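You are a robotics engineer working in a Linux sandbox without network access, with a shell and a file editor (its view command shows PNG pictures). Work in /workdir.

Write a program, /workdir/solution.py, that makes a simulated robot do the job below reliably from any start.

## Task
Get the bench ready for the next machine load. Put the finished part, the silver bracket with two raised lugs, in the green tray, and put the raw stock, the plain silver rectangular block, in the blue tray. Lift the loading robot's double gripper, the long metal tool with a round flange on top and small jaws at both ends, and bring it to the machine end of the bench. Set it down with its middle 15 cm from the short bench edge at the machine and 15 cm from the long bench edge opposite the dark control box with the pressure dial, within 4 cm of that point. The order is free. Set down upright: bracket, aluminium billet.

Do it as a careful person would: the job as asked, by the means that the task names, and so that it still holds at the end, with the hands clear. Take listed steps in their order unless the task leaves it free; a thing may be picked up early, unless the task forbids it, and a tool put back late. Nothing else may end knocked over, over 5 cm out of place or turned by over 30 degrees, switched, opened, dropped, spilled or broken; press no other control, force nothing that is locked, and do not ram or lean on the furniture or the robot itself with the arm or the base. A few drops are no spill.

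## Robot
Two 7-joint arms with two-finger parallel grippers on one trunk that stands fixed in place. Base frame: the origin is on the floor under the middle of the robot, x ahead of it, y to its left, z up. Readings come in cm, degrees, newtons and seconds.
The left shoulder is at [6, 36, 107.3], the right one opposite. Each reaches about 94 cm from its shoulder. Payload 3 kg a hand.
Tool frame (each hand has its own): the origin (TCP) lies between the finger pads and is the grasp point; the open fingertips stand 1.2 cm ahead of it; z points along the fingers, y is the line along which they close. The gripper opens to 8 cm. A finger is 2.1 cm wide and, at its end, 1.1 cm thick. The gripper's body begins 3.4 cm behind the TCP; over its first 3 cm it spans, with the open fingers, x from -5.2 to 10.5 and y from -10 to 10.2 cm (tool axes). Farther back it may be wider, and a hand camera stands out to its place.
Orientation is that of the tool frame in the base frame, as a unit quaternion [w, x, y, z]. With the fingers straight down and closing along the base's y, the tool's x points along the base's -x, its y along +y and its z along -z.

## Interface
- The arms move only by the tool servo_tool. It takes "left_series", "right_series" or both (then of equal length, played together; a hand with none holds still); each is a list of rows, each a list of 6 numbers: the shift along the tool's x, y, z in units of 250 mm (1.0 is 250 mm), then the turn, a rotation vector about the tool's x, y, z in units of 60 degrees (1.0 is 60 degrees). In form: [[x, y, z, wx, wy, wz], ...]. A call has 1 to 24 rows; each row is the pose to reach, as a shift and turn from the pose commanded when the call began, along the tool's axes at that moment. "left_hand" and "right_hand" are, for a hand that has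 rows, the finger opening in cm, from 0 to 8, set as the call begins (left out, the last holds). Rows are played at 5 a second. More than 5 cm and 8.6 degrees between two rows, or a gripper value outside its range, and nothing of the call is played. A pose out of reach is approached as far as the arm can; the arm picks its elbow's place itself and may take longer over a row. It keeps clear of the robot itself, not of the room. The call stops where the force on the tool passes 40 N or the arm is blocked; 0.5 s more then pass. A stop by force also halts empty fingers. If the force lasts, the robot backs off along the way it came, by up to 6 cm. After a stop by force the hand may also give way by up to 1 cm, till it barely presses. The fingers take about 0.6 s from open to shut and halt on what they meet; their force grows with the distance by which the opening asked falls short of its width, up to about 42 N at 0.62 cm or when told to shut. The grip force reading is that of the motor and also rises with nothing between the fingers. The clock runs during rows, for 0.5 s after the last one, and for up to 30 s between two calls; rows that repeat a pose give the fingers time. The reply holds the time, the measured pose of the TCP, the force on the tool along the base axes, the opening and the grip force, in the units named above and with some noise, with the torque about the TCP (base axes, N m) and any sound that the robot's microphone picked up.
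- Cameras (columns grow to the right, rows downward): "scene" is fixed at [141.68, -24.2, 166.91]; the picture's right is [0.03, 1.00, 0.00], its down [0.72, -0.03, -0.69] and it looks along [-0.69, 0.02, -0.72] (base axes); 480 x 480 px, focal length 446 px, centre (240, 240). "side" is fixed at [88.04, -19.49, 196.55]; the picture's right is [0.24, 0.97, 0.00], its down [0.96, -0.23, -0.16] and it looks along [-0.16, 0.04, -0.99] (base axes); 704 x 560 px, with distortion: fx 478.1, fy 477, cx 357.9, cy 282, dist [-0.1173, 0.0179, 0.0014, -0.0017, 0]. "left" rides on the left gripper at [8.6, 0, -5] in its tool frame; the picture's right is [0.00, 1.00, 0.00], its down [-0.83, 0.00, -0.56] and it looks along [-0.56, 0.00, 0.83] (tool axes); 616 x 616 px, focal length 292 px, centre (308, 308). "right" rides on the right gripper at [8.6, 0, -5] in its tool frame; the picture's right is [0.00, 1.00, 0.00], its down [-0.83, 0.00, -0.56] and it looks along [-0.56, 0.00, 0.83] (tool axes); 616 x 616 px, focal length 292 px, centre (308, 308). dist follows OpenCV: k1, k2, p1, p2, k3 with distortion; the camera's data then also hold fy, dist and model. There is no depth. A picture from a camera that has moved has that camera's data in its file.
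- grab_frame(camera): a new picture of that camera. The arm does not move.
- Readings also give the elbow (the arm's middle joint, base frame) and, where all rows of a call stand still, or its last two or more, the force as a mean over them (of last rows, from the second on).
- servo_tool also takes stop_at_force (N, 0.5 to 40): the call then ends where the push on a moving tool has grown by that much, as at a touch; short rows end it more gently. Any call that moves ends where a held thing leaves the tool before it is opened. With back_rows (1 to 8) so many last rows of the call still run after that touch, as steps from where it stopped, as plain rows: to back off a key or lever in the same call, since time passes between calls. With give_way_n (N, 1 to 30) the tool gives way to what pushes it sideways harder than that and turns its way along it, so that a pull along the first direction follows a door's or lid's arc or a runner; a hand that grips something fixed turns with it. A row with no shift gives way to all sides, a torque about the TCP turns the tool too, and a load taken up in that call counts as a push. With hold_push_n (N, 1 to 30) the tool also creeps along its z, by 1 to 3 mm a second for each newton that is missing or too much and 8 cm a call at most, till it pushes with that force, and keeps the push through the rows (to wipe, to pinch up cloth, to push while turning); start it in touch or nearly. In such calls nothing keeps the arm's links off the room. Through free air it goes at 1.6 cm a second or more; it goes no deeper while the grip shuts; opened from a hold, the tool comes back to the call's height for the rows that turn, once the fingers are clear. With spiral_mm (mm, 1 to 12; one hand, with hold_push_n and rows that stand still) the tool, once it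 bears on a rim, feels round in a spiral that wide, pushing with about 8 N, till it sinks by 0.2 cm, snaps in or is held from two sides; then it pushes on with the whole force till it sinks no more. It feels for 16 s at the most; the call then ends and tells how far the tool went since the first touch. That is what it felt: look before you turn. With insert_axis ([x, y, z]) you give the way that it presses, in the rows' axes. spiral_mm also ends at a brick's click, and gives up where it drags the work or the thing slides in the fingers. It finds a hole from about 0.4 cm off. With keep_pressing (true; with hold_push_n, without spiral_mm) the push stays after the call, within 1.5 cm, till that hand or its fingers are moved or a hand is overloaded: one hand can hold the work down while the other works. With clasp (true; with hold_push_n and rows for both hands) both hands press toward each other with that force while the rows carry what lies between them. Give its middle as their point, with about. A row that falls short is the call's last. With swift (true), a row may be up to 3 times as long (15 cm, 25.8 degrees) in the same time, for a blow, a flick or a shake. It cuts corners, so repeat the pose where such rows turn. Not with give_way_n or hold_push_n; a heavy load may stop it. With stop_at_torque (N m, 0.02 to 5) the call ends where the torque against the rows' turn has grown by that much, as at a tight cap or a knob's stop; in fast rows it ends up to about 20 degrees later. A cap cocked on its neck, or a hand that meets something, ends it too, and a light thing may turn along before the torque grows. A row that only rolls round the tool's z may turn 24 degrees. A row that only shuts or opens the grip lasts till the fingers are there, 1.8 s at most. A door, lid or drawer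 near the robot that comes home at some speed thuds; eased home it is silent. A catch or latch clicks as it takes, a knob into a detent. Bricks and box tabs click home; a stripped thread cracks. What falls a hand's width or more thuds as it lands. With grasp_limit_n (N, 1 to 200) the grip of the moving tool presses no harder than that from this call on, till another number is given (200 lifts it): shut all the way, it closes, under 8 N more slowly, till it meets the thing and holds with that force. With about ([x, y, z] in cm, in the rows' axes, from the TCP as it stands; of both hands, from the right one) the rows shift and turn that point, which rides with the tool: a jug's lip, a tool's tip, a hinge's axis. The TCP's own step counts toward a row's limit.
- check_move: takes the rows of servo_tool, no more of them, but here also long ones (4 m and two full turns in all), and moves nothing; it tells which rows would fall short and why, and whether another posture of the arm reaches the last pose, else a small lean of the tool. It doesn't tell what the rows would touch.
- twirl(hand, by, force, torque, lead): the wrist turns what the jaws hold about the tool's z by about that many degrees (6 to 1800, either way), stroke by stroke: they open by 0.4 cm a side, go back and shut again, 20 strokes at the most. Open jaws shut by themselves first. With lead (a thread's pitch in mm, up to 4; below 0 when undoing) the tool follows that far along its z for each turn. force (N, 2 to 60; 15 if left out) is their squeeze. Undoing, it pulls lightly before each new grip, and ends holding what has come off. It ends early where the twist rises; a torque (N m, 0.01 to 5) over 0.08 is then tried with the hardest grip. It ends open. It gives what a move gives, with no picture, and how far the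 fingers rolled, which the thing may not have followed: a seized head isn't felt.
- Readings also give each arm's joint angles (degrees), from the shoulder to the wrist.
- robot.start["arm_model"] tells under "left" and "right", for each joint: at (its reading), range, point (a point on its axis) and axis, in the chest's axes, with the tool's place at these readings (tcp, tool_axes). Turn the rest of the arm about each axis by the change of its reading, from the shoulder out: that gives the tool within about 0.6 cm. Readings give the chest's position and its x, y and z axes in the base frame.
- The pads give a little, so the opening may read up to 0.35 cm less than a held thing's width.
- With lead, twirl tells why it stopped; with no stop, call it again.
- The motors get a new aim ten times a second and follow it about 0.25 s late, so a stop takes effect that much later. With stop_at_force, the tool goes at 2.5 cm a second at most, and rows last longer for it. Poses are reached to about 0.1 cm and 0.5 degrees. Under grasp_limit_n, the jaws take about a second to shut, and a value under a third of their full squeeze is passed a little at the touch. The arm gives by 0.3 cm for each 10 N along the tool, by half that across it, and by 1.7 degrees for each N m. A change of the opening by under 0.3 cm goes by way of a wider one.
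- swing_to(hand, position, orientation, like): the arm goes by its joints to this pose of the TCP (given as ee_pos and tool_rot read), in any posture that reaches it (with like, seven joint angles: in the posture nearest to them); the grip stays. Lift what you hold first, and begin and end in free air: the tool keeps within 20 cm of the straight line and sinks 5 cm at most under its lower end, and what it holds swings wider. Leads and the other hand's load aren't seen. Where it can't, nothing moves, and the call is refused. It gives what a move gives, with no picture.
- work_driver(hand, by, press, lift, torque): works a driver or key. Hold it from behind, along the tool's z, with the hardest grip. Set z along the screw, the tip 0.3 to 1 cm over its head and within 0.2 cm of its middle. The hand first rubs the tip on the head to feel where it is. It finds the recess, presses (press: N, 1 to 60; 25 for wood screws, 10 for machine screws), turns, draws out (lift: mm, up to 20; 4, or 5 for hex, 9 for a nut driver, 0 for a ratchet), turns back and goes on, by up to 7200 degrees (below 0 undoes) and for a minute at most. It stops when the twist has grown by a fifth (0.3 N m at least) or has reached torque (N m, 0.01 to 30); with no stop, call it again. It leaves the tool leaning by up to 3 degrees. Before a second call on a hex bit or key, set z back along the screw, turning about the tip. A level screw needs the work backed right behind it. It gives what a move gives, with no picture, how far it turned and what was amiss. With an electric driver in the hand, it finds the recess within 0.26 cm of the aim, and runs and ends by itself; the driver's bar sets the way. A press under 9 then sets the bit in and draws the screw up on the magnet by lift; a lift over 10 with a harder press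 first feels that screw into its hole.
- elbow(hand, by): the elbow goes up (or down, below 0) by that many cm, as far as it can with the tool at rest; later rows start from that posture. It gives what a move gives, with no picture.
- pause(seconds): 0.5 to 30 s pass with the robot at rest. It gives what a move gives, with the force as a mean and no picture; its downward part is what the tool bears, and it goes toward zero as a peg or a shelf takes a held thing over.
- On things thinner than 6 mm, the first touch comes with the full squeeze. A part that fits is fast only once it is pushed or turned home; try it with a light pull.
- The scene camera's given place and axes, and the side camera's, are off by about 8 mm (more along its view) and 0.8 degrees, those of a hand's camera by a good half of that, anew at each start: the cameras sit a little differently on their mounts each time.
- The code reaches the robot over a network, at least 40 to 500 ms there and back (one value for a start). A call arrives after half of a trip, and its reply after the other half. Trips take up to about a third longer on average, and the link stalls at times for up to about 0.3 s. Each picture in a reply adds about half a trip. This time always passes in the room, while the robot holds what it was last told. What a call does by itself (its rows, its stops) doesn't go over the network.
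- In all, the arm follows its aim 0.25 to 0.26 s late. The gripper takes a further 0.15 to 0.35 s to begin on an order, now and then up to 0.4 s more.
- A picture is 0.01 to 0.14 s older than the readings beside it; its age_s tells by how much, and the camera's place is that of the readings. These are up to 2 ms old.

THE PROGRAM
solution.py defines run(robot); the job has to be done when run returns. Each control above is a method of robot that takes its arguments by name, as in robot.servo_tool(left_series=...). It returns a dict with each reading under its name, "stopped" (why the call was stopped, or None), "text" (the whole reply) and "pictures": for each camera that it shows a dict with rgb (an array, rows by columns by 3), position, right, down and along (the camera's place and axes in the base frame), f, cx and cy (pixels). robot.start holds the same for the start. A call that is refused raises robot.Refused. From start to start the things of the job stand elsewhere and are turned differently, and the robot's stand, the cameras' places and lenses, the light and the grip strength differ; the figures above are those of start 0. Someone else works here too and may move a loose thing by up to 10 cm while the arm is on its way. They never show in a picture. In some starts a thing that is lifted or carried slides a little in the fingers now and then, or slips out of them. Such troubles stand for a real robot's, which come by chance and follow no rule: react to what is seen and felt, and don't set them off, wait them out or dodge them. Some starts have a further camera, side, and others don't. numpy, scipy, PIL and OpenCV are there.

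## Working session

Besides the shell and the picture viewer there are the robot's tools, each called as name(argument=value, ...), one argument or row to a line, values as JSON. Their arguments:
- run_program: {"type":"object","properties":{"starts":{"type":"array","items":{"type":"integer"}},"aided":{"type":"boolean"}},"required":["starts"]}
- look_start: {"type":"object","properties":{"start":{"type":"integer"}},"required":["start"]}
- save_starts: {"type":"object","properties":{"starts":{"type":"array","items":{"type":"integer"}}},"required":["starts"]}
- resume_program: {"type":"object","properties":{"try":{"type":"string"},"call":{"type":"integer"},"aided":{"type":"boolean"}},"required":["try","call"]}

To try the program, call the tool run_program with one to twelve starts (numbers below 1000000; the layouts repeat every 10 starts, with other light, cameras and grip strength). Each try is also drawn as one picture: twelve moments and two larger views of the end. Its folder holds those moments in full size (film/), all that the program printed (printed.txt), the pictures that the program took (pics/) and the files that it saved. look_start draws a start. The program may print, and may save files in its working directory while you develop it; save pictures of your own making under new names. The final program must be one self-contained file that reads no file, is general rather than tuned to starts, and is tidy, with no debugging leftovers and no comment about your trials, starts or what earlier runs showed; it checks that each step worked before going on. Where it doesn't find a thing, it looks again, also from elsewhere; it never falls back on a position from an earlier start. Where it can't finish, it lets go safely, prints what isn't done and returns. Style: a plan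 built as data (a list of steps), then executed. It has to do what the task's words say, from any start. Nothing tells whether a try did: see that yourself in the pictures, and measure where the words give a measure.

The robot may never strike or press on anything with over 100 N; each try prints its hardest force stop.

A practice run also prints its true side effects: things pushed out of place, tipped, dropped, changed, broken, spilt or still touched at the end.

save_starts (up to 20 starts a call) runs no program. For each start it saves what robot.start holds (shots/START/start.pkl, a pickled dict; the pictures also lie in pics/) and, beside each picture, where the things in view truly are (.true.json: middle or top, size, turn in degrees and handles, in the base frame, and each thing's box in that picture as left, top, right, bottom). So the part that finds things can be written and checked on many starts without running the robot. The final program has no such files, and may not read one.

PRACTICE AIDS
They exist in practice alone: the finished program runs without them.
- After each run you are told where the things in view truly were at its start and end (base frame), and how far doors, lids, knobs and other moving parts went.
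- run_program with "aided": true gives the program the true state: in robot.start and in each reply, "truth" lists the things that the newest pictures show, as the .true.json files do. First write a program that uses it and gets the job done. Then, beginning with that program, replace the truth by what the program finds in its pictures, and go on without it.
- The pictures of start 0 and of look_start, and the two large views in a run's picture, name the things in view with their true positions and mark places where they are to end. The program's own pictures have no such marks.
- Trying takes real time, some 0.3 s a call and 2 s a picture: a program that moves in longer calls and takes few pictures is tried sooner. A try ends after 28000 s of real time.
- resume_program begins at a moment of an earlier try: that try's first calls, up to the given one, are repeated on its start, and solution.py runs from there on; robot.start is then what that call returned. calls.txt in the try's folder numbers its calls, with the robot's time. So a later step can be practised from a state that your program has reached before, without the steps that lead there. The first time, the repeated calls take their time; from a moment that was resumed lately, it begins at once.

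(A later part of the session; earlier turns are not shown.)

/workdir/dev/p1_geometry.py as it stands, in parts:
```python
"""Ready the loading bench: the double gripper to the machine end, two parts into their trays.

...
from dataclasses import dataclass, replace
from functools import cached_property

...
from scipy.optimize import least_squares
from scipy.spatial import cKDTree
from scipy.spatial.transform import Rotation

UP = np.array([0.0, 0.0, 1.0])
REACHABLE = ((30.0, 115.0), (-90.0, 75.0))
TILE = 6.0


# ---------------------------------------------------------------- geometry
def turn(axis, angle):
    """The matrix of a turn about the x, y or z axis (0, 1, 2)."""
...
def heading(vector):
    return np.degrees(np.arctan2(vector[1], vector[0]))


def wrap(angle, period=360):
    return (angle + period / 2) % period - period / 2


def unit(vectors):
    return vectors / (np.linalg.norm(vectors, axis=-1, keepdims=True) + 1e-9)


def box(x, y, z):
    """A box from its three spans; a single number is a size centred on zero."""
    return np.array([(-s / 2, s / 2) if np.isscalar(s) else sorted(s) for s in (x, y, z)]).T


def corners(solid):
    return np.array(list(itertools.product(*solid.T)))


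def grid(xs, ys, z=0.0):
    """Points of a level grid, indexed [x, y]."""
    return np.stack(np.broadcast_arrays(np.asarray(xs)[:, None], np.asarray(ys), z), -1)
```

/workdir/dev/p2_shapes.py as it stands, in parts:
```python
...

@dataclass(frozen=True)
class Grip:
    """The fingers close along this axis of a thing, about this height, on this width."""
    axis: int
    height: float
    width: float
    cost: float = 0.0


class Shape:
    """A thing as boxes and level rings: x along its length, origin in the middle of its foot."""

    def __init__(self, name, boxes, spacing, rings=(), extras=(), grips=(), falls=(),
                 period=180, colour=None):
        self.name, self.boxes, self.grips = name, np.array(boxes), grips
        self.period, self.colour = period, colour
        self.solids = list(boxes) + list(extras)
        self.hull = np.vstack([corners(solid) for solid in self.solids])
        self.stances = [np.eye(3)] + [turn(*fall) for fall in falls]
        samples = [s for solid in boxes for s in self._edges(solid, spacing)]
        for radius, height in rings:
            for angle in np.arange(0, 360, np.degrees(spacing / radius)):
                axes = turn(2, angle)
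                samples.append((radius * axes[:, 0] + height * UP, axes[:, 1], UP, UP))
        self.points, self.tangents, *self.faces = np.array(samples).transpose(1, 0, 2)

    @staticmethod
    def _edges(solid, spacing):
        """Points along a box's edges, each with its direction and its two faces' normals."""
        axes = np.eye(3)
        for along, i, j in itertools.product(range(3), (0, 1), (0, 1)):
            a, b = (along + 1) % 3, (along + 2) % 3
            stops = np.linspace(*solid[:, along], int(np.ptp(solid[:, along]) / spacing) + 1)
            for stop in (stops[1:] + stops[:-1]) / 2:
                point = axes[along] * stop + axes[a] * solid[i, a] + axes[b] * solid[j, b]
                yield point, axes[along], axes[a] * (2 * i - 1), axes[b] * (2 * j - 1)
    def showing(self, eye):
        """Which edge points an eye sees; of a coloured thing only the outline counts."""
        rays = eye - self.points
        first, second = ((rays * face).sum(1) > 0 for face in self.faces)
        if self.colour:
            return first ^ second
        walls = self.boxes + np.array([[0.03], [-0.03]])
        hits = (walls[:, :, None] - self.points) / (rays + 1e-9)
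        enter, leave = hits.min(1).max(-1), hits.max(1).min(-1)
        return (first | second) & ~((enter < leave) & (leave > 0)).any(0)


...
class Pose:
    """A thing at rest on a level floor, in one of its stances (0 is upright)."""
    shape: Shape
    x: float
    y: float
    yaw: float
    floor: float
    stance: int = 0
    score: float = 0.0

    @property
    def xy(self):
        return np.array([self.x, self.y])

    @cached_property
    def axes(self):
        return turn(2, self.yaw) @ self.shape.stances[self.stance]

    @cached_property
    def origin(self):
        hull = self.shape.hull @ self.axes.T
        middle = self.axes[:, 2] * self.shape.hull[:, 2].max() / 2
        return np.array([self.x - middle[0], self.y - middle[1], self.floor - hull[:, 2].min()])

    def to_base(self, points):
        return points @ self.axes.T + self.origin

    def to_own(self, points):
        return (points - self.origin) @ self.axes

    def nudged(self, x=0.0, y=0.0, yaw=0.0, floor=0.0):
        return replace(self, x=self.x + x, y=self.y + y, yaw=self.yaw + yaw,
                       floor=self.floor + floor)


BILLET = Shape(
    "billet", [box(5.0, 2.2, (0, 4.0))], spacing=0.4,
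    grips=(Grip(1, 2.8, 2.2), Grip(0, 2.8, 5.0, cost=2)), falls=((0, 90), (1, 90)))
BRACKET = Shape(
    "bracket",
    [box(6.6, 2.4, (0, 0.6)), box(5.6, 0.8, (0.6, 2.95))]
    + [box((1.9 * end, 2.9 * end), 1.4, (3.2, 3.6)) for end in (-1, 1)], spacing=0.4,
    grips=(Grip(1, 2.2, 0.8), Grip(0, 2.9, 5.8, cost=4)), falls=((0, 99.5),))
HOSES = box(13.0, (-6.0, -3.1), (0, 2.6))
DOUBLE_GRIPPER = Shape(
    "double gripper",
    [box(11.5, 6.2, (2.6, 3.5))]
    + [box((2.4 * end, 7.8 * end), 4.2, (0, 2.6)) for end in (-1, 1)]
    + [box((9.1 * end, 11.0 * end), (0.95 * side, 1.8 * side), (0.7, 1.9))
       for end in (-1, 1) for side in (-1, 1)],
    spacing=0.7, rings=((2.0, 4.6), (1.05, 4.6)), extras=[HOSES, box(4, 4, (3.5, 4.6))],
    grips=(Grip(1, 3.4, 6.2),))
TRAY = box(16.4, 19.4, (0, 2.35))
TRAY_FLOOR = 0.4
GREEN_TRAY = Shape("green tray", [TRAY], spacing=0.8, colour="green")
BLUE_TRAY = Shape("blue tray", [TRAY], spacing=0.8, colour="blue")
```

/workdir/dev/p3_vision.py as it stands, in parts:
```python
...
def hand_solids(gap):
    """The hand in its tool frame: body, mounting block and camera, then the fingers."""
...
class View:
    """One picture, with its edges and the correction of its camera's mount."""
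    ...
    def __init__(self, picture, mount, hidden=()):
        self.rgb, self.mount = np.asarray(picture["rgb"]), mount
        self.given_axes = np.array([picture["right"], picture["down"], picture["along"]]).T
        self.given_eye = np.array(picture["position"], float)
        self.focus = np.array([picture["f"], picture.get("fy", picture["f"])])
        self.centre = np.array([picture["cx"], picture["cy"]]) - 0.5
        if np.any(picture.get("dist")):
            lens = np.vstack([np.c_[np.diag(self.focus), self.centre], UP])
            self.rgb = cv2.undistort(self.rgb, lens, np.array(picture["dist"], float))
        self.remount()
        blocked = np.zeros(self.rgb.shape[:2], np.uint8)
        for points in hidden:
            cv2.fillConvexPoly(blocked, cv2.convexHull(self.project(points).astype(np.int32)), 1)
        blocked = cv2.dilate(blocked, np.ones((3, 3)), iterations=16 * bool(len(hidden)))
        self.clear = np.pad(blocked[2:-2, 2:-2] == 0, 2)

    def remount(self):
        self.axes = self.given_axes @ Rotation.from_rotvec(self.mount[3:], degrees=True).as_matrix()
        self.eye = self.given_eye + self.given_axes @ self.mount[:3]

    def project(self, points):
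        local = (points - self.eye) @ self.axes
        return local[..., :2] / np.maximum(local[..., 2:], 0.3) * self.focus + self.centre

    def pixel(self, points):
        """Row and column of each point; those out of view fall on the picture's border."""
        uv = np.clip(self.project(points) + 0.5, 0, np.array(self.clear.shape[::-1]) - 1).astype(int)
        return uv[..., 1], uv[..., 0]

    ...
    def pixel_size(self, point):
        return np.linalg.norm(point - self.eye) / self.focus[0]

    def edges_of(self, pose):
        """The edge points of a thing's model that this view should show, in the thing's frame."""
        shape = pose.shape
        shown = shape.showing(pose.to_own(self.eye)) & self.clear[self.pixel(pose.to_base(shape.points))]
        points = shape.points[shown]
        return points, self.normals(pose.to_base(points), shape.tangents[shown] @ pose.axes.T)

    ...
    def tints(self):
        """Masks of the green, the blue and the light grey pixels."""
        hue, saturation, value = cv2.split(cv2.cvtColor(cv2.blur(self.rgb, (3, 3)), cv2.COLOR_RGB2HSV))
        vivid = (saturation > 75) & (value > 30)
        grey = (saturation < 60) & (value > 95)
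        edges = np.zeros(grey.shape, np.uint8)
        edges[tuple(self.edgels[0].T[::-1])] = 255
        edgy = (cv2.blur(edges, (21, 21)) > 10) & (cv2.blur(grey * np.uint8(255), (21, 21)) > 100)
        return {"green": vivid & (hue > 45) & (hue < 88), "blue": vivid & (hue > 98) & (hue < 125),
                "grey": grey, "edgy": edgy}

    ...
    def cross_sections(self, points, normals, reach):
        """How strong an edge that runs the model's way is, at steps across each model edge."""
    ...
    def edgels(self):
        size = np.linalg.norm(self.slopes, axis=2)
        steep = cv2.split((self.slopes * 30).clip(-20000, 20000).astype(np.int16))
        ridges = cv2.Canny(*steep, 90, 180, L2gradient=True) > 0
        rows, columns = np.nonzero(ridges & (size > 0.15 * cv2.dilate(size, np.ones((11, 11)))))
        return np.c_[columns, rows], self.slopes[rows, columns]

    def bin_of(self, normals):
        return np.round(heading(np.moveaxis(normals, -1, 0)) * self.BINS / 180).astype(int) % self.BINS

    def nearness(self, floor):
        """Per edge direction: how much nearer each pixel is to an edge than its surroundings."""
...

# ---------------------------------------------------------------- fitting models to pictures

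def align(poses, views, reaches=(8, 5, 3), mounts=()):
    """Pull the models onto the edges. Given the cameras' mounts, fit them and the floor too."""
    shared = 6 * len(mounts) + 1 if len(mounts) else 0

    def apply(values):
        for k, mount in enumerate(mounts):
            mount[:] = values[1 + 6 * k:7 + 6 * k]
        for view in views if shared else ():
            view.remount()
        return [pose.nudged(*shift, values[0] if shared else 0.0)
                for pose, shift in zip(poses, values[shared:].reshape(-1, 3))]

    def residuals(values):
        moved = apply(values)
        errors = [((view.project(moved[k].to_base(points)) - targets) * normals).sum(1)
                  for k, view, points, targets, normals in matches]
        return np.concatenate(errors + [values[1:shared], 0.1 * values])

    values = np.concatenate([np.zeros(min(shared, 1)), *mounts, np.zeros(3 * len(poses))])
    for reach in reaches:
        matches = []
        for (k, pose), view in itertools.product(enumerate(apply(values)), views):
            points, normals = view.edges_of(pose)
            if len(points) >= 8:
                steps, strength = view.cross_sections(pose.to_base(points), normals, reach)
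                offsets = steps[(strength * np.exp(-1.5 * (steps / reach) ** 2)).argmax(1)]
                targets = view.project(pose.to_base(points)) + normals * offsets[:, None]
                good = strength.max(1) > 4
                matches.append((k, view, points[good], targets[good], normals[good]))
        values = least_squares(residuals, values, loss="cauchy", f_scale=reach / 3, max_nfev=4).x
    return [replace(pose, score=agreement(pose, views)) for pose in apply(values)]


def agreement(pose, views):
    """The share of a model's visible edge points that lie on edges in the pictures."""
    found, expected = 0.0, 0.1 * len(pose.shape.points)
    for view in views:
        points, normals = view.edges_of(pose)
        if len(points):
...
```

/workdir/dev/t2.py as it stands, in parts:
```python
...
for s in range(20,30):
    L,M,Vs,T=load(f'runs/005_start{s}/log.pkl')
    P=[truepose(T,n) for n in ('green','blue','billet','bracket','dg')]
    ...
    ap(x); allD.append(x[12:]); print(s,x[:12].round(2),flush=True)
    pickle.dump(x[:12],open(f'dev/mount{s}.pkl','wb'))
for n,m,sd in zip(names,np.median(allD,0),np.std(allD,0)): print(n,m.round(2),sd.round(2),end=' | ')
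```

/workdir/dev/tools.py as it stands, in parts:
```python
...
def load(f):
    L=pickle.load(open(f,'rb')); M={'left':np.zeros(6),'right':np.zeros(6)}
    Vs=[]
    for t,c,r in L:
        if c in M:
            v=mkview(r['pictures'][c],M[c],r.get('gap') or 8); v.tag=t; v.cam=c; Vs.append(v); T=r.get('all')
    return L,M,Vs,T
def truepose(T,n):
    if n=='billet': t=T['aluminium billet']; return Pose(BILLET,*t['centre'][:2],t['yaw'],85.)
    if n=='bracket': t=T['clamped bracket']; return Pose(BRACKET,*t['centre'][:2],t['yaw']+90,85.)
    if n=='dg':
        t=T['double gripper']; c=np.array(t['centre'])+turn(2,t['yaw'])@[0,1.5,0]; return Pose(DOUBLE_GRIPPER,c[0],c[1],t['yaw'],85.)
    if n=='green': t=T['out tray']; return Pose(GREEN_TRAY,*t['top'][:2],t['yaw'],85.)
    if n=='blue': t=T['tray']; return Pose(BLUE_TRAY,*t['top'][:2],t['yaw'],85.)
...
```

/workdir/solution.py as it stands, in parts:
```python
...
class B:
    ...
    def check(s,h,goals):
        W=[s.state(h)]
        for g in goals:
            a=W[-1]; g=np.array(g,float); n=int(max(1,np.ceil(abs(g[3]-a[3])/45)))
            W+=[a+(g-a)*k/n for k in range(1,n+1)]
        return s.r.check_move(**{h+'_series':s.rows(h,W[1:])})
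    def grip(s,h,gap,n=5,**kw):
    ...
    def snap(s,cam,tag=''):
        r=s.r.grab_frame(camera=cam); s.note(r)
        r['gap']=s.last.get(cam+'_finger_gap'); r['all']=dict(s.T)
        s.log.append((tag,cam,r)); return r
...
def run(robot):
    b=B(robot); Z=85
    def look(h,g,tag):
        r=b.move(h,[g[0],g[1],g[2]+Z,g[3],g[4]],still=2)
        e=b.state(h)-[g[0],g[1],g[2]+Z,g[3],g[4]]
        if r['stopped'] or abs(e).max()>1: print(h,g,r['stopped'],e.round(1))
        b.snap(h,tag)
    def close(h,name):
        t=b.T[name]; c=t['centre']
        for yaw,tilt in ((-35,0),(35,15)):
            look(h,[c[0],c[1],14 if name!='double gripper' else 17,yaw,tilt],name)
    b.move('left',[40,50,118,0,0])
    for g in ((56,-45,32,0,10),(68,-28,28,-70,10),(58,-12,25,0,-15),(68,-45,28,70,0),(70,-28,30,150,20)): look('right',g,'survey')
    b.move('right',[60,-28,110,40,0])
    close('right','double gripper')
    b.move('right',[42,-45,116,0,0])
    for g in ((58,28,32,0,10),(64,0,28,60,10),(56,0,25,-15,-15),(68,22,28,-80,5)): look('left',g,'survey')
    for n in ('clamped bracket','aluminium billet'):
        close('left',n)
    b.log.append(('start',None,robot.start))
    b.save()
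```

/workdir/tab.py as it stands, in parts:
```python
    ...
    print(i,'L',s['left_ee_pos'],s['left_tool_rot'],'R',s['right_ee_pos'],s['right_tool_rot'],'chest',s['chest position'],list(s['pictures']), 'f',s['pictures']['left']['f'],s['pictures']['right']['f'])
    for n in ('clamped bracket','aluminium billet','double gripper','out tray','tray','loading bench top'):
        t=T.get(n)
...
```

```bash
cd /workdir; python3 - <<'E'
s=open('dev/p2_shapes.py').read()
a=s.index('class Shape:'); b=s.index('    @staticmethod')
s=s[:a]+'''class Shape:
    """A thing as boxes: x along its length, z up, the origin in the middle of its foot.

    Marks are further edge points and extras further solids that show no straight edges.
    Falls are the turns (axis, angle) that lead from upright to its other stances.
    """

    def __init__(self, name, boxes, spacing, marks=(), extras=(), grips=(), falls=(),
                 outline_only=False, colour=None):
        self.name, self.spacing, self.grips = name, spacing, grips
        self.outline_only, self.colour = outline_only, colour
        self.boxes = np.reshape(boxes, (-1, 2, 3))
        self.solids = list(boxes) + list(extras)
        self.hull = np.vstack([corners(solid) for solid in self.solids])
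        self.stances = [np.eye(3)] + [turn(*fall) for fall in falls]
        samples = [sample for solid in boxes for sample in self._edges(solid, spacing)] + list(marks)
        self.points, self.tangents, *self.faces = np.array(samples, float).transpose(1, 0, 2)

'''+s[b:]
s=s.replace('''"""Which edge points an eye sees; of a coloured thing only the outline counts."""''','''"""Which edge points an eye sees."""''').replace("        if self.colour:\n","        if self.outline_only:\n")
s=s.replace('''spacing=0.7, rings=((2.0, 4.6), (1.05, 4.6)), extras=[HOSES, box(4, 4, (3.5, 4.6))],
''','''spacing=0.7, extras=[HOSES, box(4, 4, (3.5, 4.6))],
    marks=[(turn(2, angle) @ (radius, 0, 4.6), turn(2, angle)[:, 1], UP, UP)
           for radius, step in ((2.0, 20), (1.05, 40)) for angle in range(0, 360, step)],
''')
s=s.replace('spacing=0.8, colour=','spacing=0.8, outline_only=True, colour=')
s=s.rstrip()+'''
BENCH_CORNER = Shape(
    "bench corner", [], spacing=1.5, extras=[box(0, 0, 0)], outline_only=True,
    marks=[((0, y, 0), (0, 1, 0), UP, (-1, 0, 0)) for y in np.arange(1, 120, 1.5)]
    + [((x, 0, 0), (1, 0, 0), UP, (0, -1, 0)) for x in np.arange(1, 40, 1.5)])


'''
open('dev/p2_shapes.py','w').write(s)

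s=open('dev/p3_vision.py').read()
a=s.index('# ---------------------------------------------------------------- fitting')
s=s[:a]
s=s.replace('''        points = shape.points[shown]
        return points, self.normals(pose.to_base(points), shape.tangents[shown] @ pose.axes.T)''','''        points = shape.points[shown]
        return points, self.normals(pose.to_base(points), shape.tangents[shown] @ pose.axes.T)''')
s=s.replace("(value > 95)","(value > 75)")
s=s.replace('''"grey": grey, "edgy": edgy}''','''"grey": grey, "edgy": edgy, "bare": grey & (cv2.blur(edges, (9, 9)) < 15)}''')
s+='''# ---------------------------------------------------------------- fitting models to pictures

def pull(pose, view, reach):
    """Model points, the edge pixels near them and the normals along which they should meet."""
    points, normals = view.edges_of(pose)
    if len(points) < 8:
        return points[:0], normals[:0], normals[:0]
    steps, strength = view.cross_sections(pose.to_base(points), normals, reach)
    offsets = steps[(strength * np.exp(-1.5 * (steps / reach) ** 2)).argmax(1)]
    targets = view.project(pose.to_base(points)) + normals * offsets[:, None]
    good = strength.max(1) > 4
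    return points[good], targets[good], normals[good]


def align(sightings, reaches, mounts=()):
    """Fit each (pose, views) to the edges; given the cameras' mounts, fit them and the floor too."""
    shared = 6 * len(mounts) + 1 if len(mounts) else 0
    pairs = [(k, view) for k, (_, views) in enumerate(sightings) for view in views]

    def apply(values):
        for k, mount in enumerate(mounts):
            mount[:] = values[1 + 6 * k:7 + 6 * k]
        return [pose.nudged(*shift, values[0] if shared else 0.0)
                for (pose, _), shift in zip(sightings, values[shared:].reshape(-1, 3))]

    def residuals(values):
        poses = apply(values)
        errors = np.concatenate([((view.project(poses[k].to_base(points)) - targets) * normals).sum(1)
                                 for (k, view), (points, targets, normals) in zip(pairs, pulls)])
        damped = np.sign(errors) * reach / 3 * np.sqrt(np.log1p((errors * 3 / reach) ** 2))
        return np.concatenate([damped, MOUNT_STIFFNESS * values[1:shared], 0.1 * values])

    values = np.concatenate([np.zeros(min(shared, 1)), *mounts, np.zeros(3 * len(sightings))])
    for reach in reaches:
        poses = apply(values)
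        pulls = [pull(poses[k], view, reach) for k, view in pairs]
        values = least_squares(residuals, values, max_nfev=4).x
    return apply(values)


def fitted(pose, views, reaches=(5, 3)):
    pose, = align([(pose, views)], reaches)
    return replace(pose, score=agreement(pose, views))


def agreement(pose, views):
    """How far the model's edges lie on edges in the pictures, and explain the edges there."""
    shape = pose.shape
    found, expected, explained, present = 0.0, 0.1 * len(shape.points), 0.0, 1.0
    for view in views:
        points, normals = view.edges_of(pose)
        if len(points) < 8:
            continue
        points, size = pose.to_base(points), view.pixel_size(pose.origin)
        weight, slack = min(0.12 / size, 1.0) ** 2, 0.8 + 0.08 / size
        steps, strength = view.cross_sections(points, normals, slack + 1)
        found += weight * sureness(strength[:, abs(steps) <= slack].max(1), 4).sum()
        expected += weight * len(points)
        area, drawn = np.zeros((2,) + view.clear.shape, np.uint8)
        cv2.fillConvexPoly(area, view.outline(pose.to_base(shape.hull)), 1)
        along = normals[:, ::-1] * (1, -1) * shape.spacing / size / 2
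        strokes = view.project(points)[:, None] + np.stack([along, -along], 1)
        cv2.polylines(drawn, np.round(strokes).astype(np.int32), False, 1, int(2 * slack))
        (columns, rows), slopes = view.edgels[0].T, np.linalg.norm(view.edgels[1], axis=1)
        within = cv2.dilate(area, np.ones((7, 7)))[rows, columns] * sureness(slopes, 12) * size
        explained += weight * within @ drawn[rows, columns]
        present += weight * within.sum()
    return found / expected * (1.0 if shape.outline_only else np.sqrt(explained / present))


def sureness(strength, half):
    return strength ** 2 / (strength ** 2 + half ** 2)


def alike(a, b, distance, angle):
    return (a.stance == b.stance and np.linalg.norm(a.xy - b.xy) < distance
            and abs(wrap(a.yaw - b.yaw, 180)) < angle)


def best_few(poses, count, distance, angle):
    """The best-scoring poses that differ from each other."""
    kept = []
    for pose in sorted(poses, key=lambda pose: -pose.score):
        if len(kept) < count and not any(alike(pose, other, distance, angle) for other in kept):
            kept.append(pose)
    return kept


def tint_map(views, tint, points):
    """The share of the views in which each point has this tint, and how many views show it."""
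    looks = [(view.tints[tint][at] & view.clear[at], view.clear[at])
             for view in views for at in [view.pixel(points)]]
    tinted, seen = np.sum(looks, 0, dtype=np.float32)
    return tinted / np.maximum(seen, 1), seen


def workspace(cell, height):
    return grid(*(np.arange(*span, cell) for span in WORKSPACE), height)


def bench_height(views):
    """Roughly the bench's height: the level at which the views agree on the coloured things."""
    def accord(height):
        votes = np.array([np.prod(tint_map(views, tint, workspace(1.0, height)), 0)
                          for tint in ("green", "blue")])
        return (votes * (votes - 1)).sum() / (votes.sum() + 1)
    return max(np.arange(65.0, 105.0), key=accord) - 1.0


def find_tray(shape, views, floor):
    """The tray-sized patch of the tray's colour with none of that colour around it."""
    points, offsets = workspace(0.5, floor + 1.2), grid(*[np.arange(-16, 16.1, 0.5)] * 2)
    tinted, seen = tint_map(views, shape.colour, points)
    evidence = np.where(seen > 0, 2 * tinted - 1, 0)
    candidates = []
    for yaw in range(0, 180, 6):
        beyond = (abs(offsets @ turn(2, yaw)) - TRAY[1])[..., :2].max(-1)
        inside, around = beyond < 0, (beyond > 0.8) & (beyond < 2.5)
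        score = (cv2.filter2D(evidence, -1, inside / inside.sum(), borderType=cv2.BORDER_CONSTANT)
                 - cv2.filter2D(tinted, -1, 2 * around / around.sum()))
        x, y, _ = points.reshape(-1, 3)[score.argmax()]
        candidates.append(Pose(shape, x, y, yaw, floor, score=score.max()))
    best = max(candidates, key=lambda pose: pose.score)
    return best if best.score > 0.4 else None


def find_corner(views, floor, inside):
    """The bench's corner at the machine end, found outward from a point on the bench."""
    def border(start, along, span, outward):
        steps = np.arange(0, 70, 0.25)
        points = start + steps[:, None, None] * outward + np.arange(*span, 2)[:, None] * along
        support, seen = np.zeros((2,) + points.shape[:2])
        for view in views:
            at = view.pixel(points)
            support += view.nearness(floor)[(view.bin_of(view.normals(points, along)), *at)]
            seen += view.clear[at]
        line = support.sum(1) / (seen.sum(1) + 0.5 * points.shape[1])
        bare = tint_map(views, "bare", points)[0].mean(1)
        scores = [line[k] * bare[k - 16:k - 4].mean() - 0.5 * line[max(k - 40, 0):k - 4].max()
                  for k in range(16, len(steps))]
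        return max(scores), start + steps[16 + np.argmax(scores)] * outward

    start = np.array([*inside, floor])
    long_score, on_edge, yaw = max(
        ((*border(start, turn(2, yaw)[:, 1], (-10, 60), -turn(2, yaw)[:, 0]), yaw)
         for yaw in np.arange(-12.0, 12.1)), key=lambda trial: trial[0])
    axes = turn(2, yaw)
    short_score, corner = border(on_edge, axes[:, 0], (1, 40), -axes[:, 1])
    score = min(long_score, short_score)
    return Pose(BENCH_CORNER, *corner[:2], yaw, floor, score=score) if score > 0.1 else None


def search(shape, views, tiles, stances):
    """The best pose of a metal thing for each stance and yaw in each tile (x, y, floor)."""
    step = 0.6 if shape is DOUBLE_GRIPPER else 0.4
    shifts = grid(*[np.arange(step - TILE, TILE, 2 * step) / 2] * 2)
    candidates = []
    for tile, stance in itertools.product(np.array(tiles), stances):
        nearest = sorted((view for view in views if view.clear[view.pixel(tile)]),
                         key=lambda view: view.pixel_size(tile))[:3]
        period = 180 if stance == 0 or shape is BILLET else 360
        for yaw in range(0, period, 6 if shape is DOUBLE_GRIPPER else 12):
            pose = Pose(shape, *tile[:2], yaw, tile[2], stance)
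            total, count = np.zeros(shifts.shape[:2]), 0.2 * len(shape.points)
            for view in nearest:
                points, normals = view.edges_of(pose)
                at = view.pixel(pose.to_base(points) + shifts[:, :, None])
                near = view.nearness(tile[2])[(view.bin_of(normals), *at)].sum(-1, dtype=float)
                total += (near + cv2.dilate(near, np.ones((3, 3)))) / 2
                count += len(points)
            x, y, _ = shifts.reshape(-1, 3)[total.argmax()]
            candidates.append(replace(pose.nudged(x, y), score=total.max() / count))
    return candidates


def loneliness(pose, views):
    """1 for a thing with bare bench all around it, less amid other things."""
    hull = pose.shape.hull @ pose.shape.stances[pose.stance].T
    radii = np.ptp(hull, axis=0) / 2 + 3.0
    ring = np.array([turn(2, angle)[:, 0] * radii for angle in range(0, 360, 10)])
    bare, _ = tint_map(views, "bare", ring @ turn(2, pose.yaw).T + (*pose.xy, pose.floor))
    return 0.4 + 0.6 * (bare > 0.3).mean()


def busy_tiles(views, floor, least):
    """Middles of the tiles in which most views show so many cm² of something grey with edges."""
    points = workspace(1.0, floor + 2)
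    busy, seen = tint_map(views, "edgy", points)
    marks = points[(busy > 0.6) & (seen >= min(2, len(views)))][:, :2]
    tiles, counts = np.unique(np.round(marks / TILE) * TILE, axis=0, return_counts=True)
    return tiles[counts >= least]


'''
s=s.replace('''    def remount(self):
        self.axes = self.given_axes @ Rotation.from_rotvec(self.mount[3:], degrees=True).as_matrix()
        self.eye = self.given_eye + self.given_axes @ self.mount[:3]

    def project(self, points):
        local = (points - self.eye) @ self.axes
        return local[..., :2] / np.maximum(local[..., 2:], 0.3) * self.focus + self.centre
''','''    @property
    def eye(self):
        return self.given_eye + self.given_axes @ self.mount[:3]

    def project(self, points):
        x, y, z = np.radians(self.mount[3:])
        local = (points - self.eye) @ (self.given_axes @ [[1, -z, y], [z, 1, -x], [-y, x, 1]])
        return local[..., :2] / np.maximum(local[..., 2:], 0.3) * self.focus + self.centre

    def outline(self, points):
        return cv2.convexHull(np.round(self.project(points)).astype(np.int32))
''').replace("        self.remount()\n","").replace("cv2.convexHull(self.project(points).astype(np.int32))","self.outline(points)")
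open('dev/p3_vision.py','w').write(s)
s=open('dev/p1_geometry.py').read()
s=s.replace("REACHABLE =","WORKSPACE =").replace("TILE = 6.0\n","TILE = 6.0\nMOUNT_STIFFNESS = 5.0\n").replace("from scipy.spatial import cKDTree\n","")
open('dev/p1_geometry.py','w').write(s)
E
cat > dev/t3.py <<'E'
from tools import *
import time
def err(q,p): return np.r_[q.xy-p.xy,wrap(q.yaw-p.yaw,180),q.score].round(2).tolist()
for s in map(int,sys.argv[1:]):
    L,M,Vs,T=load(f'runs/005_start{s}/log.pkl'); t0=time.time(); MM=list(M.values())
    S=[v for v in Vs if v.tag=='survey']
    z=bench_height(S)
    trays=[find_tray(sh,S,z) for sh in (GREEN_TRAY,BLUE_TRAY)]
    print(s,'trays',[round(float(t.score),2) for t in trays],end=' ')
    P=align([(t,S) for t in trays],(16,12,8,5),MM); z=P[0].floor
    mt=pickle.load(open(f'dev/mount{s}.pkl','rb'))
    c=find_corner(S,z,trays[1].xy); b=T['loading bench top']['top']; print('corner',c and round(c.score,2),end=' ')
    if not c: continue
    P=align([(t,S) for t in P+[c]],(12,8,5,3),MM); z=P[0].floor
    print((P[2].xy-[b[0]-36,b[1]-71]).round(2),round(P[2].yaw,2),'z',round(z,2),(np.r_[M['left'],M['right']]-mt).round(1),round(time.time()-t0,1))
    for n,sh in (('dg',DOUBLE_GRIPPER),('billet',BILLET),('bracket',BRACKET)):
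        tiles=[(x,y,z) for x,y in busy_tiles(S,z,10 if n=='dg' else 2) if b[0]-38<x and y>b[1]-71 and y<b[1]+71 and np.hypot(x-6,abs(y)-36)<91]
        C=search(sh,S,tiles,[0]); p=truepose(T,n)
        C=best_few([replace(c,score=c.score*loneliness(c,S)) for c in best_few(C,60,2,15)],8,4,90)
        R=[fitted(c,S) for c in C]; R=[replace(c,score=c.score*loneliness(c,S)) for c in R]
        q=max(R,key=lambda r:r.score)
        print('   ',n,len(tiles),err(q,p),' '.join(f"{'*' if alike(r,p,1,10) else ''}{c.score:.2f}/{r.score:.2f}" for c,r in list(zip(C,R))[:4]),round(time.time()-t0,1),flush=True)
        P=align([(t,S) for t in P+[q]],(5,3),MM); z=P[0].floor
    print('    z',round(z,2),(np.r_[M['left'],M['right']]-mt).round(1))
E
export OMP_NUM_THREADS=1 OPENBLAS_NUM_THREADS=1; (python3 dev/t3.py 20 21 22 23 24 > a.txt 2>&1 & python3 dev/t3.py 25 26 27 28 29 > b.txt 2>&1; wait); cat a.txt b.txt
```

```text
20 trays [0.64, 0.46] corner 0.42 [-0.07  0.32] -0.12 z 84.78 [ 0.  -0.1  0.2 -0.  -0.  -0.   0.1 -0.1  0.1 -0.1 -0.1  0.1] 11.4
    dg 60 [0.01, 0.03, -0.25, 0.48] *0.24/0.48 0.07/0.07 0.07/0.07 0.07/0.04 31.3
    billet 97 [0.07, -0.04, 0.05, 0.58] *0.42/0.58 0.17/0.22 0.16/0.22 0.15/0.28 44.7
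    bracket 97 [0.1, -0.03, 0.04, 0.66] *0.28/0.66 0.13/0.15 0.11/0.20 0.11/0.14 64.9
    z 84.98 [-0.1  0.   0.  -0.   0.   0.  -0.   0.   0.   0.   0.   0. ]
21 trays [0.67, 0.66] corner 0.37 [-0.1   0.37] -0.06 z 84.91 [ 0.1 -0.1  0.1 -0.  -0.1  0.   0.1 -0.1 -0.  -0.1 -0.  -0.1] 10.8
    dg 52 [-0.15, 0.07, 0.34, 0.54] *0.27/0.54 0.07/0.06 0.07/0.07 0.06/0.05 25.1
    billet 91 [-0.09, -0.01, -0.03, 0.65] *0.49/0.65 0.23/0.24 0.17/0.23 0.16/0.24 34.6
    bracket 91 [-0.1, 0.01, 1.03, 0.63] *0.22/0.63 0.11/0.11 0.11/0.14 0.10/0.17 51.3
    z 84.98 [-0.  -0.1 -0.  -0.   0.   0.  -0.  -0.1 -0.  -0.1  0.  -0.1]
22 trays [0.64, 0.59] corner 0.35 [0.01 0.39] -0.02 z 85.06 [ 0.1  0.3 -0.1  0.2 -0.   0.1 -0.   0.  -0.2 -0.   0.   0. ] 10.1
    dg 52 [-0.12, 0.03, 0.53, 0.52] *0.20/0.52 0.08/0.04 0.07/0.03 0.07/0.10 23.5
    billet 92 [-0.02, 0.07, 0.51, 0.58] *0.36/0.58 0.15/0.24 0.15/0.18 0.14/0.13 33.2
    bracket 91 [0.0, 0.06, -0.56, 0.53] *0.25/0.53 0.12/0.14 0.11/0.14 0.11/0.09 47.6
    z 85.04 [ 0.   0.1 -0.1  0.1  0.  -0.   0.   0.  -0.1 -0.   0.   0. ]
23 trays [0.56, 0.73] corner 0.31 [0.06 0.39] -0.08 z 85.16 [-0.1  0.2 -0.1  0.1  0.1  0.   0.   0.1 -0.1  0.1 -0.1  0.1] 9.0
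    dg 47 [0.06, 0.02, 0.39, 0.51] *0.20/0.51 0.08/0.05 0.07/0.06 0.07/0.12 21.4
    billet 83 [0.08, -0.01, 0.34, 0.66] *0.34/0.66 0.15/0.08 0.15/0.12 0.13/0.10 31.3
    bracket 83 [0.1, -0.01, 0.55, 0.58] *0.25/0.58 0.13/0.05 0.13/0.24 0.12/0.08 44.7
    z 85.05 [-0.1  0.1 -0.1  0.1  0.1  0.   0.   0.1 -0.   0.1 -0.   0.1]
24 trays [0.68, 0.51] corner 0.37 [-0.24  0.43] -0.22 z 85.08 [ 0.2 -0.1  0.1 -0.3 -0.2  0.2  0.   0.1 -0.2  0.  -0.   0. ] 8.5
    dg 51 [-0.33, 0.16, -2.14, 0.34] *0.17/0.34 0.07/0.13 0.07/0.07 0.07/0.05 22.5
    billet 97 [-0.13, 0.03, 0.07, 0.56] *0.36/0.56 0.20/0.27 0.16/0.21 0.16/0.18 33.6
    bracket 96 [-0.09, 0.09, 0.33, 0.66] *0.26/0.66 0.14/0.17 0.13/0.20 0.13/0.18 50.6
    z 85.03 [ 0.  -0.1 -0.2 -0.1  0.   0.1 -0.  -0.  -0.1 -0.1  0.1 -0. ]
25 trays [0.59, 0.6] corner 0.41 [-0.05  0.22] -0.12 z 85.07 [ 0.   0.1  0.  -0.  -0.1 -0.  -0.1  0.1 -0.1 -0.  -0.   0. ] 11.5
    dg 60 [-0.07, -0.15, 0.03, 0.52] *0.18/0.52 0.07/0.08 0.06/0.06 0.06/0.06 29.3
    billet 97 [0.0, -0.1, 0.13, 0.62] *0.27/0.62 0.17/0.29 0.16/0.26 0.15/0.20 41.0
    bracket 97 [-0.07, -0.1, 0.26, 0.7] *0.31/0.70 0.12/0.10 0.12/0.05 0.12/0.15 56.5
    z 85.03 [-0.1  0.  -0.  -0.  -0.  -0.1 -0.1  0.  -0.  -0.   0.1 -0. ]
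26 trays [0.43, 0.48] corner 0.38 [-0.09  0.47] -0.21 z 85.29 [ 0.2  0.2 -0.1 -0.1 -0.2  0.   0.3  0.1 -0.3 -0.2 -0.3 -0.1] 10.8
    dg 48 [-0.04, 0.18, 1.26, 0.41] *0.21/0.41 0.08/0.05 0.08/0.05 0.07/0.04 24.6
    billet 92 [-0.1, 0.13, 0.28, 0.62] *0.36/0.62 0.24/0.34 0.17/0.29 0.14/0.08 35.6
    bracket 92 [-0.12, 0.13, -0.15, 0.66] *0.26/0.66 0.16/0.16 0.13/0.08 0.13/0.22 50.2
    z 85.07 [ 0.1 -0.  -0.2 -0.  -0.  -0.   0.  -0.  -0.2 -0.1  0.  -0.2]
27 trays [0.69, 0.44] corner 0.28 [0.1  0.25] -0.09 z 85.1 [-0.   0.2  0.1  0.1 -0.  -0.1  0.   0.1 -0.   0.1 -0.1  0.1] 10.0
    dg 43 [0.17, -0.14, 0.16, 0.48] *0.15/0.48 0.08/0.08 0.07/0.05 0.07/0.12 21.6
    billet 82 [0.11, -0.04, -0.03, 0.64] *0.43/0.64 0.15/0.25 0.13/0.12 0.13/0.11 30.2
    bracket 82 [0.12, -0.03, -0.16, 0.52] *0.22/0.52 0.13/0.18 0.12/0.15 0.12/0.12 43.2
    z 85.07 [-0.1  0.2 -0.   0.1  0.  -0.1 -0.1  0.1  0.1  0.1  0.   0. ]
28 trays [0.69, 0.47] corner 0.38 [-0.13  0.26] -0.16 z 84.94 [ 0.2 -0.   0.1 -0.  -0.2  0.   0.2 -0.1 -0.2 -0.1 -0.2  0.1] 9.8
    dg 52 [-0.06, 0.2, -0.27, 0.47] *0.22/0.47 0.08/0.05 0.07/0.04 0.07/0.05 22.2
    billet 85 [-0.02, 0.03, -0.1, 0.54] *0.30/0.54 0.22/0.38 0.15/0.17 0.15/0.15 30.6
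    bracket 85 [0.01, 0.06, 0.69, 0.68] *0.21/0.68 0.12/0.09 0.11/0.09 0.11/0.06 44.8
    z 84.95 [ 0.1 -0.  -0.  -0.  -0.1  0.   0.2 -0.  -0.1 -0.1 -0.2  0.1]
29 trays [0.73, 0.65] corner 0.43 [-0.03  0.28] 0.01 z 84.86 [-0.1 -0.   0.1  0.1  0.1 -0.   0.1 -0.1  0.1 -0.1 -0.1 -0.1] 10.1
    dg 51 [-0.07, 0.02, 0.43, 0.51] *0.24/0.51 0.08/0.05 0.08/0.07 0.08/0.02 25.3
    billet 82 [-0.09, -0.0, 0.55, 0.63] *0.37/0.63 0.16/0.22 0.16/0.22 0.15/0.14 36.3
    bracket 84 [-0.14, 0.02, 0.92, 0.65] *0.19/0.65 0.13/0.12 0.11/0.20 0.10/0.07 50.3
    z 84.95 [-0.  -0.1 -0.  -0.   0.  -0.   0.  -0.1  0.  -0.1 -0.  -0. ]
```

```bash
cd /workdir; python3 - <<'E'
s=open('dev/p2_shapes.py').read()
a=s.index('@dataclass(frozen=True)\nclass Grip'); b=s.index('class Shape:')
s=s[:a]+'''@dataclass(frozen=True)
class Grip:
    """The fingers close along this axis of a thing, on this width, their tips this high up it."""
    axis: int
    width: float
    tips: float
    cost: float = 0.0


'''+s[b:]
s=s.replace("Grip(1, 2.8, 2.2), Grip(0, 2.8, 5.0, cost=2)","Grip(1, 2.2, 1.3), Grip(0, 5.0, 1.3, cost=2)")
s=s.replace("Grip(1, 2.2, 0.8), Grip(0, 2.9, 5.8, cost=4)","Grip(1, 0.8, 1.0), Grip(0, 5.8, 1.7, cost=6)")
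s=s.replace("Grip(1, 3.4, 6.2)","Grip(1, 6.2, 2.2)")
s=s.replace("HOSES = box(13.0, (-6.0, -3.1), (0, 2.6))\n","").replace("[HOSES, ","[box(13.0, 12.0, (0, 2.6)), ")
s=s.replace("TRAY_FLOOR = 0.4\n","TRAY_INSIDE = box(15.8, 18.8, (0, 0.4))\n")
open('dev/p2_shapes.py','w').write(s)
s=open('dev/p3_vision.py').read()
s=s.replace("view.outline(pose.to_base(shape.hull))","view.outline(pose.to_base(shape.points))")
s=s.replace("(beyond > 0.8) & (beyond < 2.5)","(beyond > 0.6) & (beyond < 2.2)").replace("cv2.filter2D(tinted, -1, 2 * around","cv2.filter2D(tinted ** 4, -1, 2 * around")
s=s.replace("(21, 21)) > 100)","(21, 21)) > 60)").replace("iterations=16","iterations=14")
open('dev/p3_vision.py','w').write(s)
E
cat > dev/p4_arm.py <<'E'
# ---------------------------------------------------------------- the arms

class Halted(Exception):
    """A motion did not end as it was meant to."""


def tool_axes(yaw, tilt):
    """Fingers down; the camera looks toward the yaw, and a positive tilt raises it."""
    return turn(2, yaw) @ np.diag([-1.0, 1.0, -1.0]) @ turn(1, tilt)


def raised(hand, by):
    return hand + (0, 0, by, 0, 0)


class Arm:
    """One arm. A hand pose is [x, y, z, yaw, tilt]; the yaw counts whole turns of the wrist."""

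    STRETCH, FOLD, TOOL_LENGTH, WRIST_OFFSET = 71.0, 30.0, 20.7, 8.8
    WRIST_RANGE = (-195, 100)

    def __init__(self, robot, side):
        self.robot, self.side, self.reply = robot, side, robot.start
        self.sign = 1 if side == "left" else -1
        self.shoulder = np.array([6.0, 36.0 * self.sign, 107.3])
        self.mount = np.zeros(6)

    def read(self, name):
        return self.reply[f"{self.side}_{name}"]

    @property
    def gap(self):
        return self.read("finger_gap")

    @property
    def axes(self):
        return Rotation.from_quat(np.roll(self.read("tool_rot"), -1)).as_matrix()

    @property
    def hand(self):
        position, axes = np.array(self.read("ee_pos")), self.axes
        about = heading(position - self.shoulder) + self.sign * self.read("joint angles")[6]
        yaw = about + wrap(heading(axes[:, 1]) - 90 - about)
        return np.r_[position, yaw, heading((-axes[2, 2], axes[2, 0]))]

    def wrist_distance(self, positions, yaw, tilt):
        fingers = tool_axes(yaw, tilt)[:, 2]
        flange = positions - self.TOOL_LENGTH * fingers - self.shoulder
        forearm = unit(flange * (1, 1, 0)) - 0.27 * UP
        offset = unit(forearm - (forearm @ fingers)[..., None] * fingers)
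        return np.linalg.norm(flange - self.WRIST_OFFSET * offset, axis=-1)

    def reaches(self, positions, yaw, tilt):
        distance = self.wrist_distance(positions, yaw, tilt)
        wrist = self.sign * (yaw - heading((positions - self.shoulder).T))
        return ((self.FOLD < distance) & (distance < self.STRETCH)
                & (self.WRIST_RANGE[0] < wrist) & (wrist < self.WRIST_RANGE[1]))

    def drawn_in(self, hand, spare=1.0):
        """The pose, drawn toward the shoulder as far as the arm's reach demands."""
        for _ in range(3):
            excess = max(self.wrist_distance(hand[:3], *hand[3:]) + spare - self.STRETCH, 0)
            hand = hand - np.r_[excess * unit((hand[:3] - self.shoulder)[:2]), 0, 0, 0]
        return hand

    def route(self, start, goal):
        """Waypoints after the start, as straight as the reach allows."""
        change = goal - start
        count = int(max(np.linalg.norm(change[:3]) / 14, np.linalg.norm(change[3:]) / 30)) + 1
        return [self.drawn_in(start + change * k / count) for k in range(1, count)] + [goal]

    def route_over(self, goal, height):
        """Waypoints from here to the goal that cross the bench at this height or above."""
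        start, end = (self.drawn_in(raised(hand, max(height - hand[2], 0)), 0) for hand in (self.hand, goal))
        return [start] + self.route(start, end) + [goal]

    def _rows(self, hands):
        position, axes = self.hand[:3], self.axes
        return [np.r_[(hand[:3] - position) @ axes / 25,
                      Rotation.from_matrix(axes.T @ tool_axes(*hand[3:])).as_rotvec(degrees=True) / 60].tolist()
                for hand in hands]

    def can_follow(self, waypoints):
        chosen = np.unique(np.linspace(0, len(waypoints) - 1, 24).round().astype(int))
        try:
            reply = self.robot.check_move(**{f"{self.side}_series": self._rows(waypoints[k] for k in chosen)})
        except self.robot.Refused:
            return False
        return "fall short" not in reply["text"]

    def play(self, hands, gap=None, **options):
        """One call of the servo; gives the reason for a stop, if there was one."""
        options[f"{self.side}_series"] = self._rows(hands)
        if gap is not None:
            options[f"{self.side}_hand"] = float(gap)
        try:
            self.reply = self.robot.servo_tool(**options)
        except self.robot.Refused as refusal:
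            raise Halted(f"a move was refused: {refusal}") from refusal
        return self.reply["stopped"]

    def follow(self, waypoints, step=4.0, gap=None):
        """Move through the waypoints, easing into and out of each call, and check the arrival."""
        path = np.vstack([self.hand, *waypoints])
        legs = np.diff(path, axis=0)
        rows = np.maximum(np.linalg.norm(legs[:, :3], axis=1) / step,
                          np.linalg.norm(legs[:, 3:], axis=1) / (1.6 * step))
        marks = np.r_[0, np.cumsum(rows + 1e-6)]
        bounds = np.linspace(0, marks[-1], int(marks[-1] / 20) + 2)
        for begin, end in zip(bounds, bounds[1:]):
            count = int(end - begin) + 3
            paces = np.minimum(np.minimum(np.arange(count), np.arange(count)[::-1]) / 3 + 1 / 3, 1)
            if paces.sum() < end - begin:
                paces = np.ones(count)
            stops = np.r_[begin + (end - begin) * np.cumsum(paces) / paces.sum(), end]
            stopped = self.play(np.transpose([np.interp(stops, marks, column) for column in path.T]), gap)
            if stopped:
                raise Halted(stopped)
        miss = self.hand - path[-1]
        if np.linalg.norm(miss[:3]) > 1.0 or np.linalg.norm(miss[3:]) > 4.0:
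            raise Halted("the hand fell short")

    def lower(self, goal, force, step):
        """Go straight to the goal, or till a touch; gives whether there was one."""
        start = self.hand
        count = min(int(np.linalg.norm((goal - start)[:3]) / step) + 1, 24)
        return bool(self.play(np.linspace(start, goal, count + 1)[1:], stop_at_force=force))

    def set_fingers(self, gap):
        self.play([self.hand] * 5, gap)

    def look(self, held=()):
        """A view from the hand's camera without the hand and the points that it holds."""
        picture = self.robot.grab_frame(camera=self.side)["pictures"][self.side]
        body, _, _, *fingers = hand_solids(self.gap)
        hidden = [corners(solid) @ self.axes.T + self.hand[:3] for solid in [body, *fingers]]
        return View(picture, self.mount, hidden + list(held))

    def viewpoints(self, target, distance):
        """Two hand poses, not far from the present one, that show the target from two sides."""
        ranked = []
        about = heading(target - self.shoulder)
        for wrist, tilt in itertools.product(range(-180, 91, 15), (-15, 10, 30)):
            yaw = about + self.sign * wrist
            axes = tool_axes(yaw, tilt)
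            hand = self.drawn_in(np.r_[target - axes @ (CAMERA + distance * CAMERA_AXIS), yaw, tilt], 2)
            ray = unit(target - hand[:3] - axes @ CAMERA)
            off_axis, oblique = np.degrees(np.arccos(np.clip([ray @ axes @ CAMERA_AXIS, -ray[2]], -1, 1)))
            if self.reaches(hand[:3], yaw, tilt):
                ranked.append((2 * off_axis + abs(oblique - 25) + 0.1 * abs(yaw - self.hand[3]), hand))
        hands = [hand for _, hand in sorted(ranked, key=lambda entry: entry[0])]
        return hands[:1] + [hand for hand in hands if 40 < abs(hand[3] - hands[0][3]) < 95][:1]


E
cat > dev/p5_plan.py <<'E'
# ---------------------------------------------------------------- the bench and places on it

def underside(solids):
    """Points that fill the solids, close enough together to meet a tray's wall."""
    return np.vstack([np.stack(np.meshgrid(*[np.linspace(low, high, int((high - low) / 1.1) + 2)
                                             for low, high in solid.T]), -1).reshape(-1, 3)
                      for solid in solids])


class Terrain:
    """Heights over the bench: firm for the things that are known, guessed for all else on it."""

    CELL, CLUTTER_HEIGHT, MACHINE_HEIGHT = 0.5, 3.3, 100.0

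    def __init__(self, corner, clutter, poses):
        self.corner, self.points = corner, workspace(self.CELL, corner.floor)
        self.inward = corner.to_own(self.points)[..., :2]
        self.firm = np.zeros(clutter.shape, np.float32)
        for pose in sorted(poses, key=lambda pose: not pose.shape.colour):
            if pose.shape.colour:
                self.firm[self.under(pose, TRAY + [[-0.3], [0.3]])] = TRAY[1, 2]
                self.firm[self.under(pose, TRAY_INSIDE)] = TRAY_INSIDE[1, 2]
                continue
            for solid in pose.shape.solids:
                top = pose.to_base(corners(solid))[:, 2].max() - corner.floor
                self.firm = np.maximum(self.firm, np.float32(top) * self.under(pose, solid))
        self.firm[self.inward[..., 1] < -1] = self.MACHINE_HEIGHT
        self.guessed = np.float32(self.CLUTTER_HEIGHT) * (clutter & (self.firm == 0) & (self.inward > 2).all(-1))
        self.firm = cv2.dilate(self.firm, np.ones((3, 3)))

    def cells(self, points):
        index = np.round((points[..., :2] - self.points[0, 0, :2]) / self.CELL).astype(int)
        return tuple(np.moveaxis(index.clip(0, np.array(self.points.shape[:2]) - 1), -1, 0))

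    def under(self, pose, solid):
        outline = np.transpose(self.cells(pose.to_base(corners(solid)))[::-1]).astype(np.int32)
        return cv2.fillConvexPoly(np.zeros(self.points.shape[:2], np.uint8), cv2.convexHull(outline), 1) > 0

    def intrusion(self, points):
        """How deep the points reach into firm things, and into guessed ones."""
        at, heights = self.cells(points), points[:, 2] - self.corner.floor
        return (self.firm[at] - heights).max(), max((self.guessed[at] - heights).max(), 0)

    def highest(self, points):
        return np.maximum(self.firm, self.guessed)[self.cells(points)].max() + self.corner.floor

    def clearance(self):
        """How far each cell is from any thing and from the bench's edges."""
        free = (self.firm == 0) & (self.guessed == 0) & (self.inward > 0).all(-1)
        return cv2.distanceTransform(np.pad(free[1:-1, 1:-1], 1).astype(np.uint8), cv2.DIST_L2, 5) * self.CELL


class InTray:
    """Upright in a tray, as far from its walls as the reach allows."""

    def __init__(self, tray):
        self.tray = tray

    def margin(self, points):
        return (TRAY_INSIDE[1] - abs(self.tray.to_own(points)))[..., :2].min((-1, -2))

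    def spots(self, hull):
        points = self.tray.to_base(grid(np.arange(-7, 7.1), np.arange(-8, 8.1), TRAY_INSIDE[1, 2]).reshape(-1, 3))
        margin = self.margin(points[:, None] + hull)
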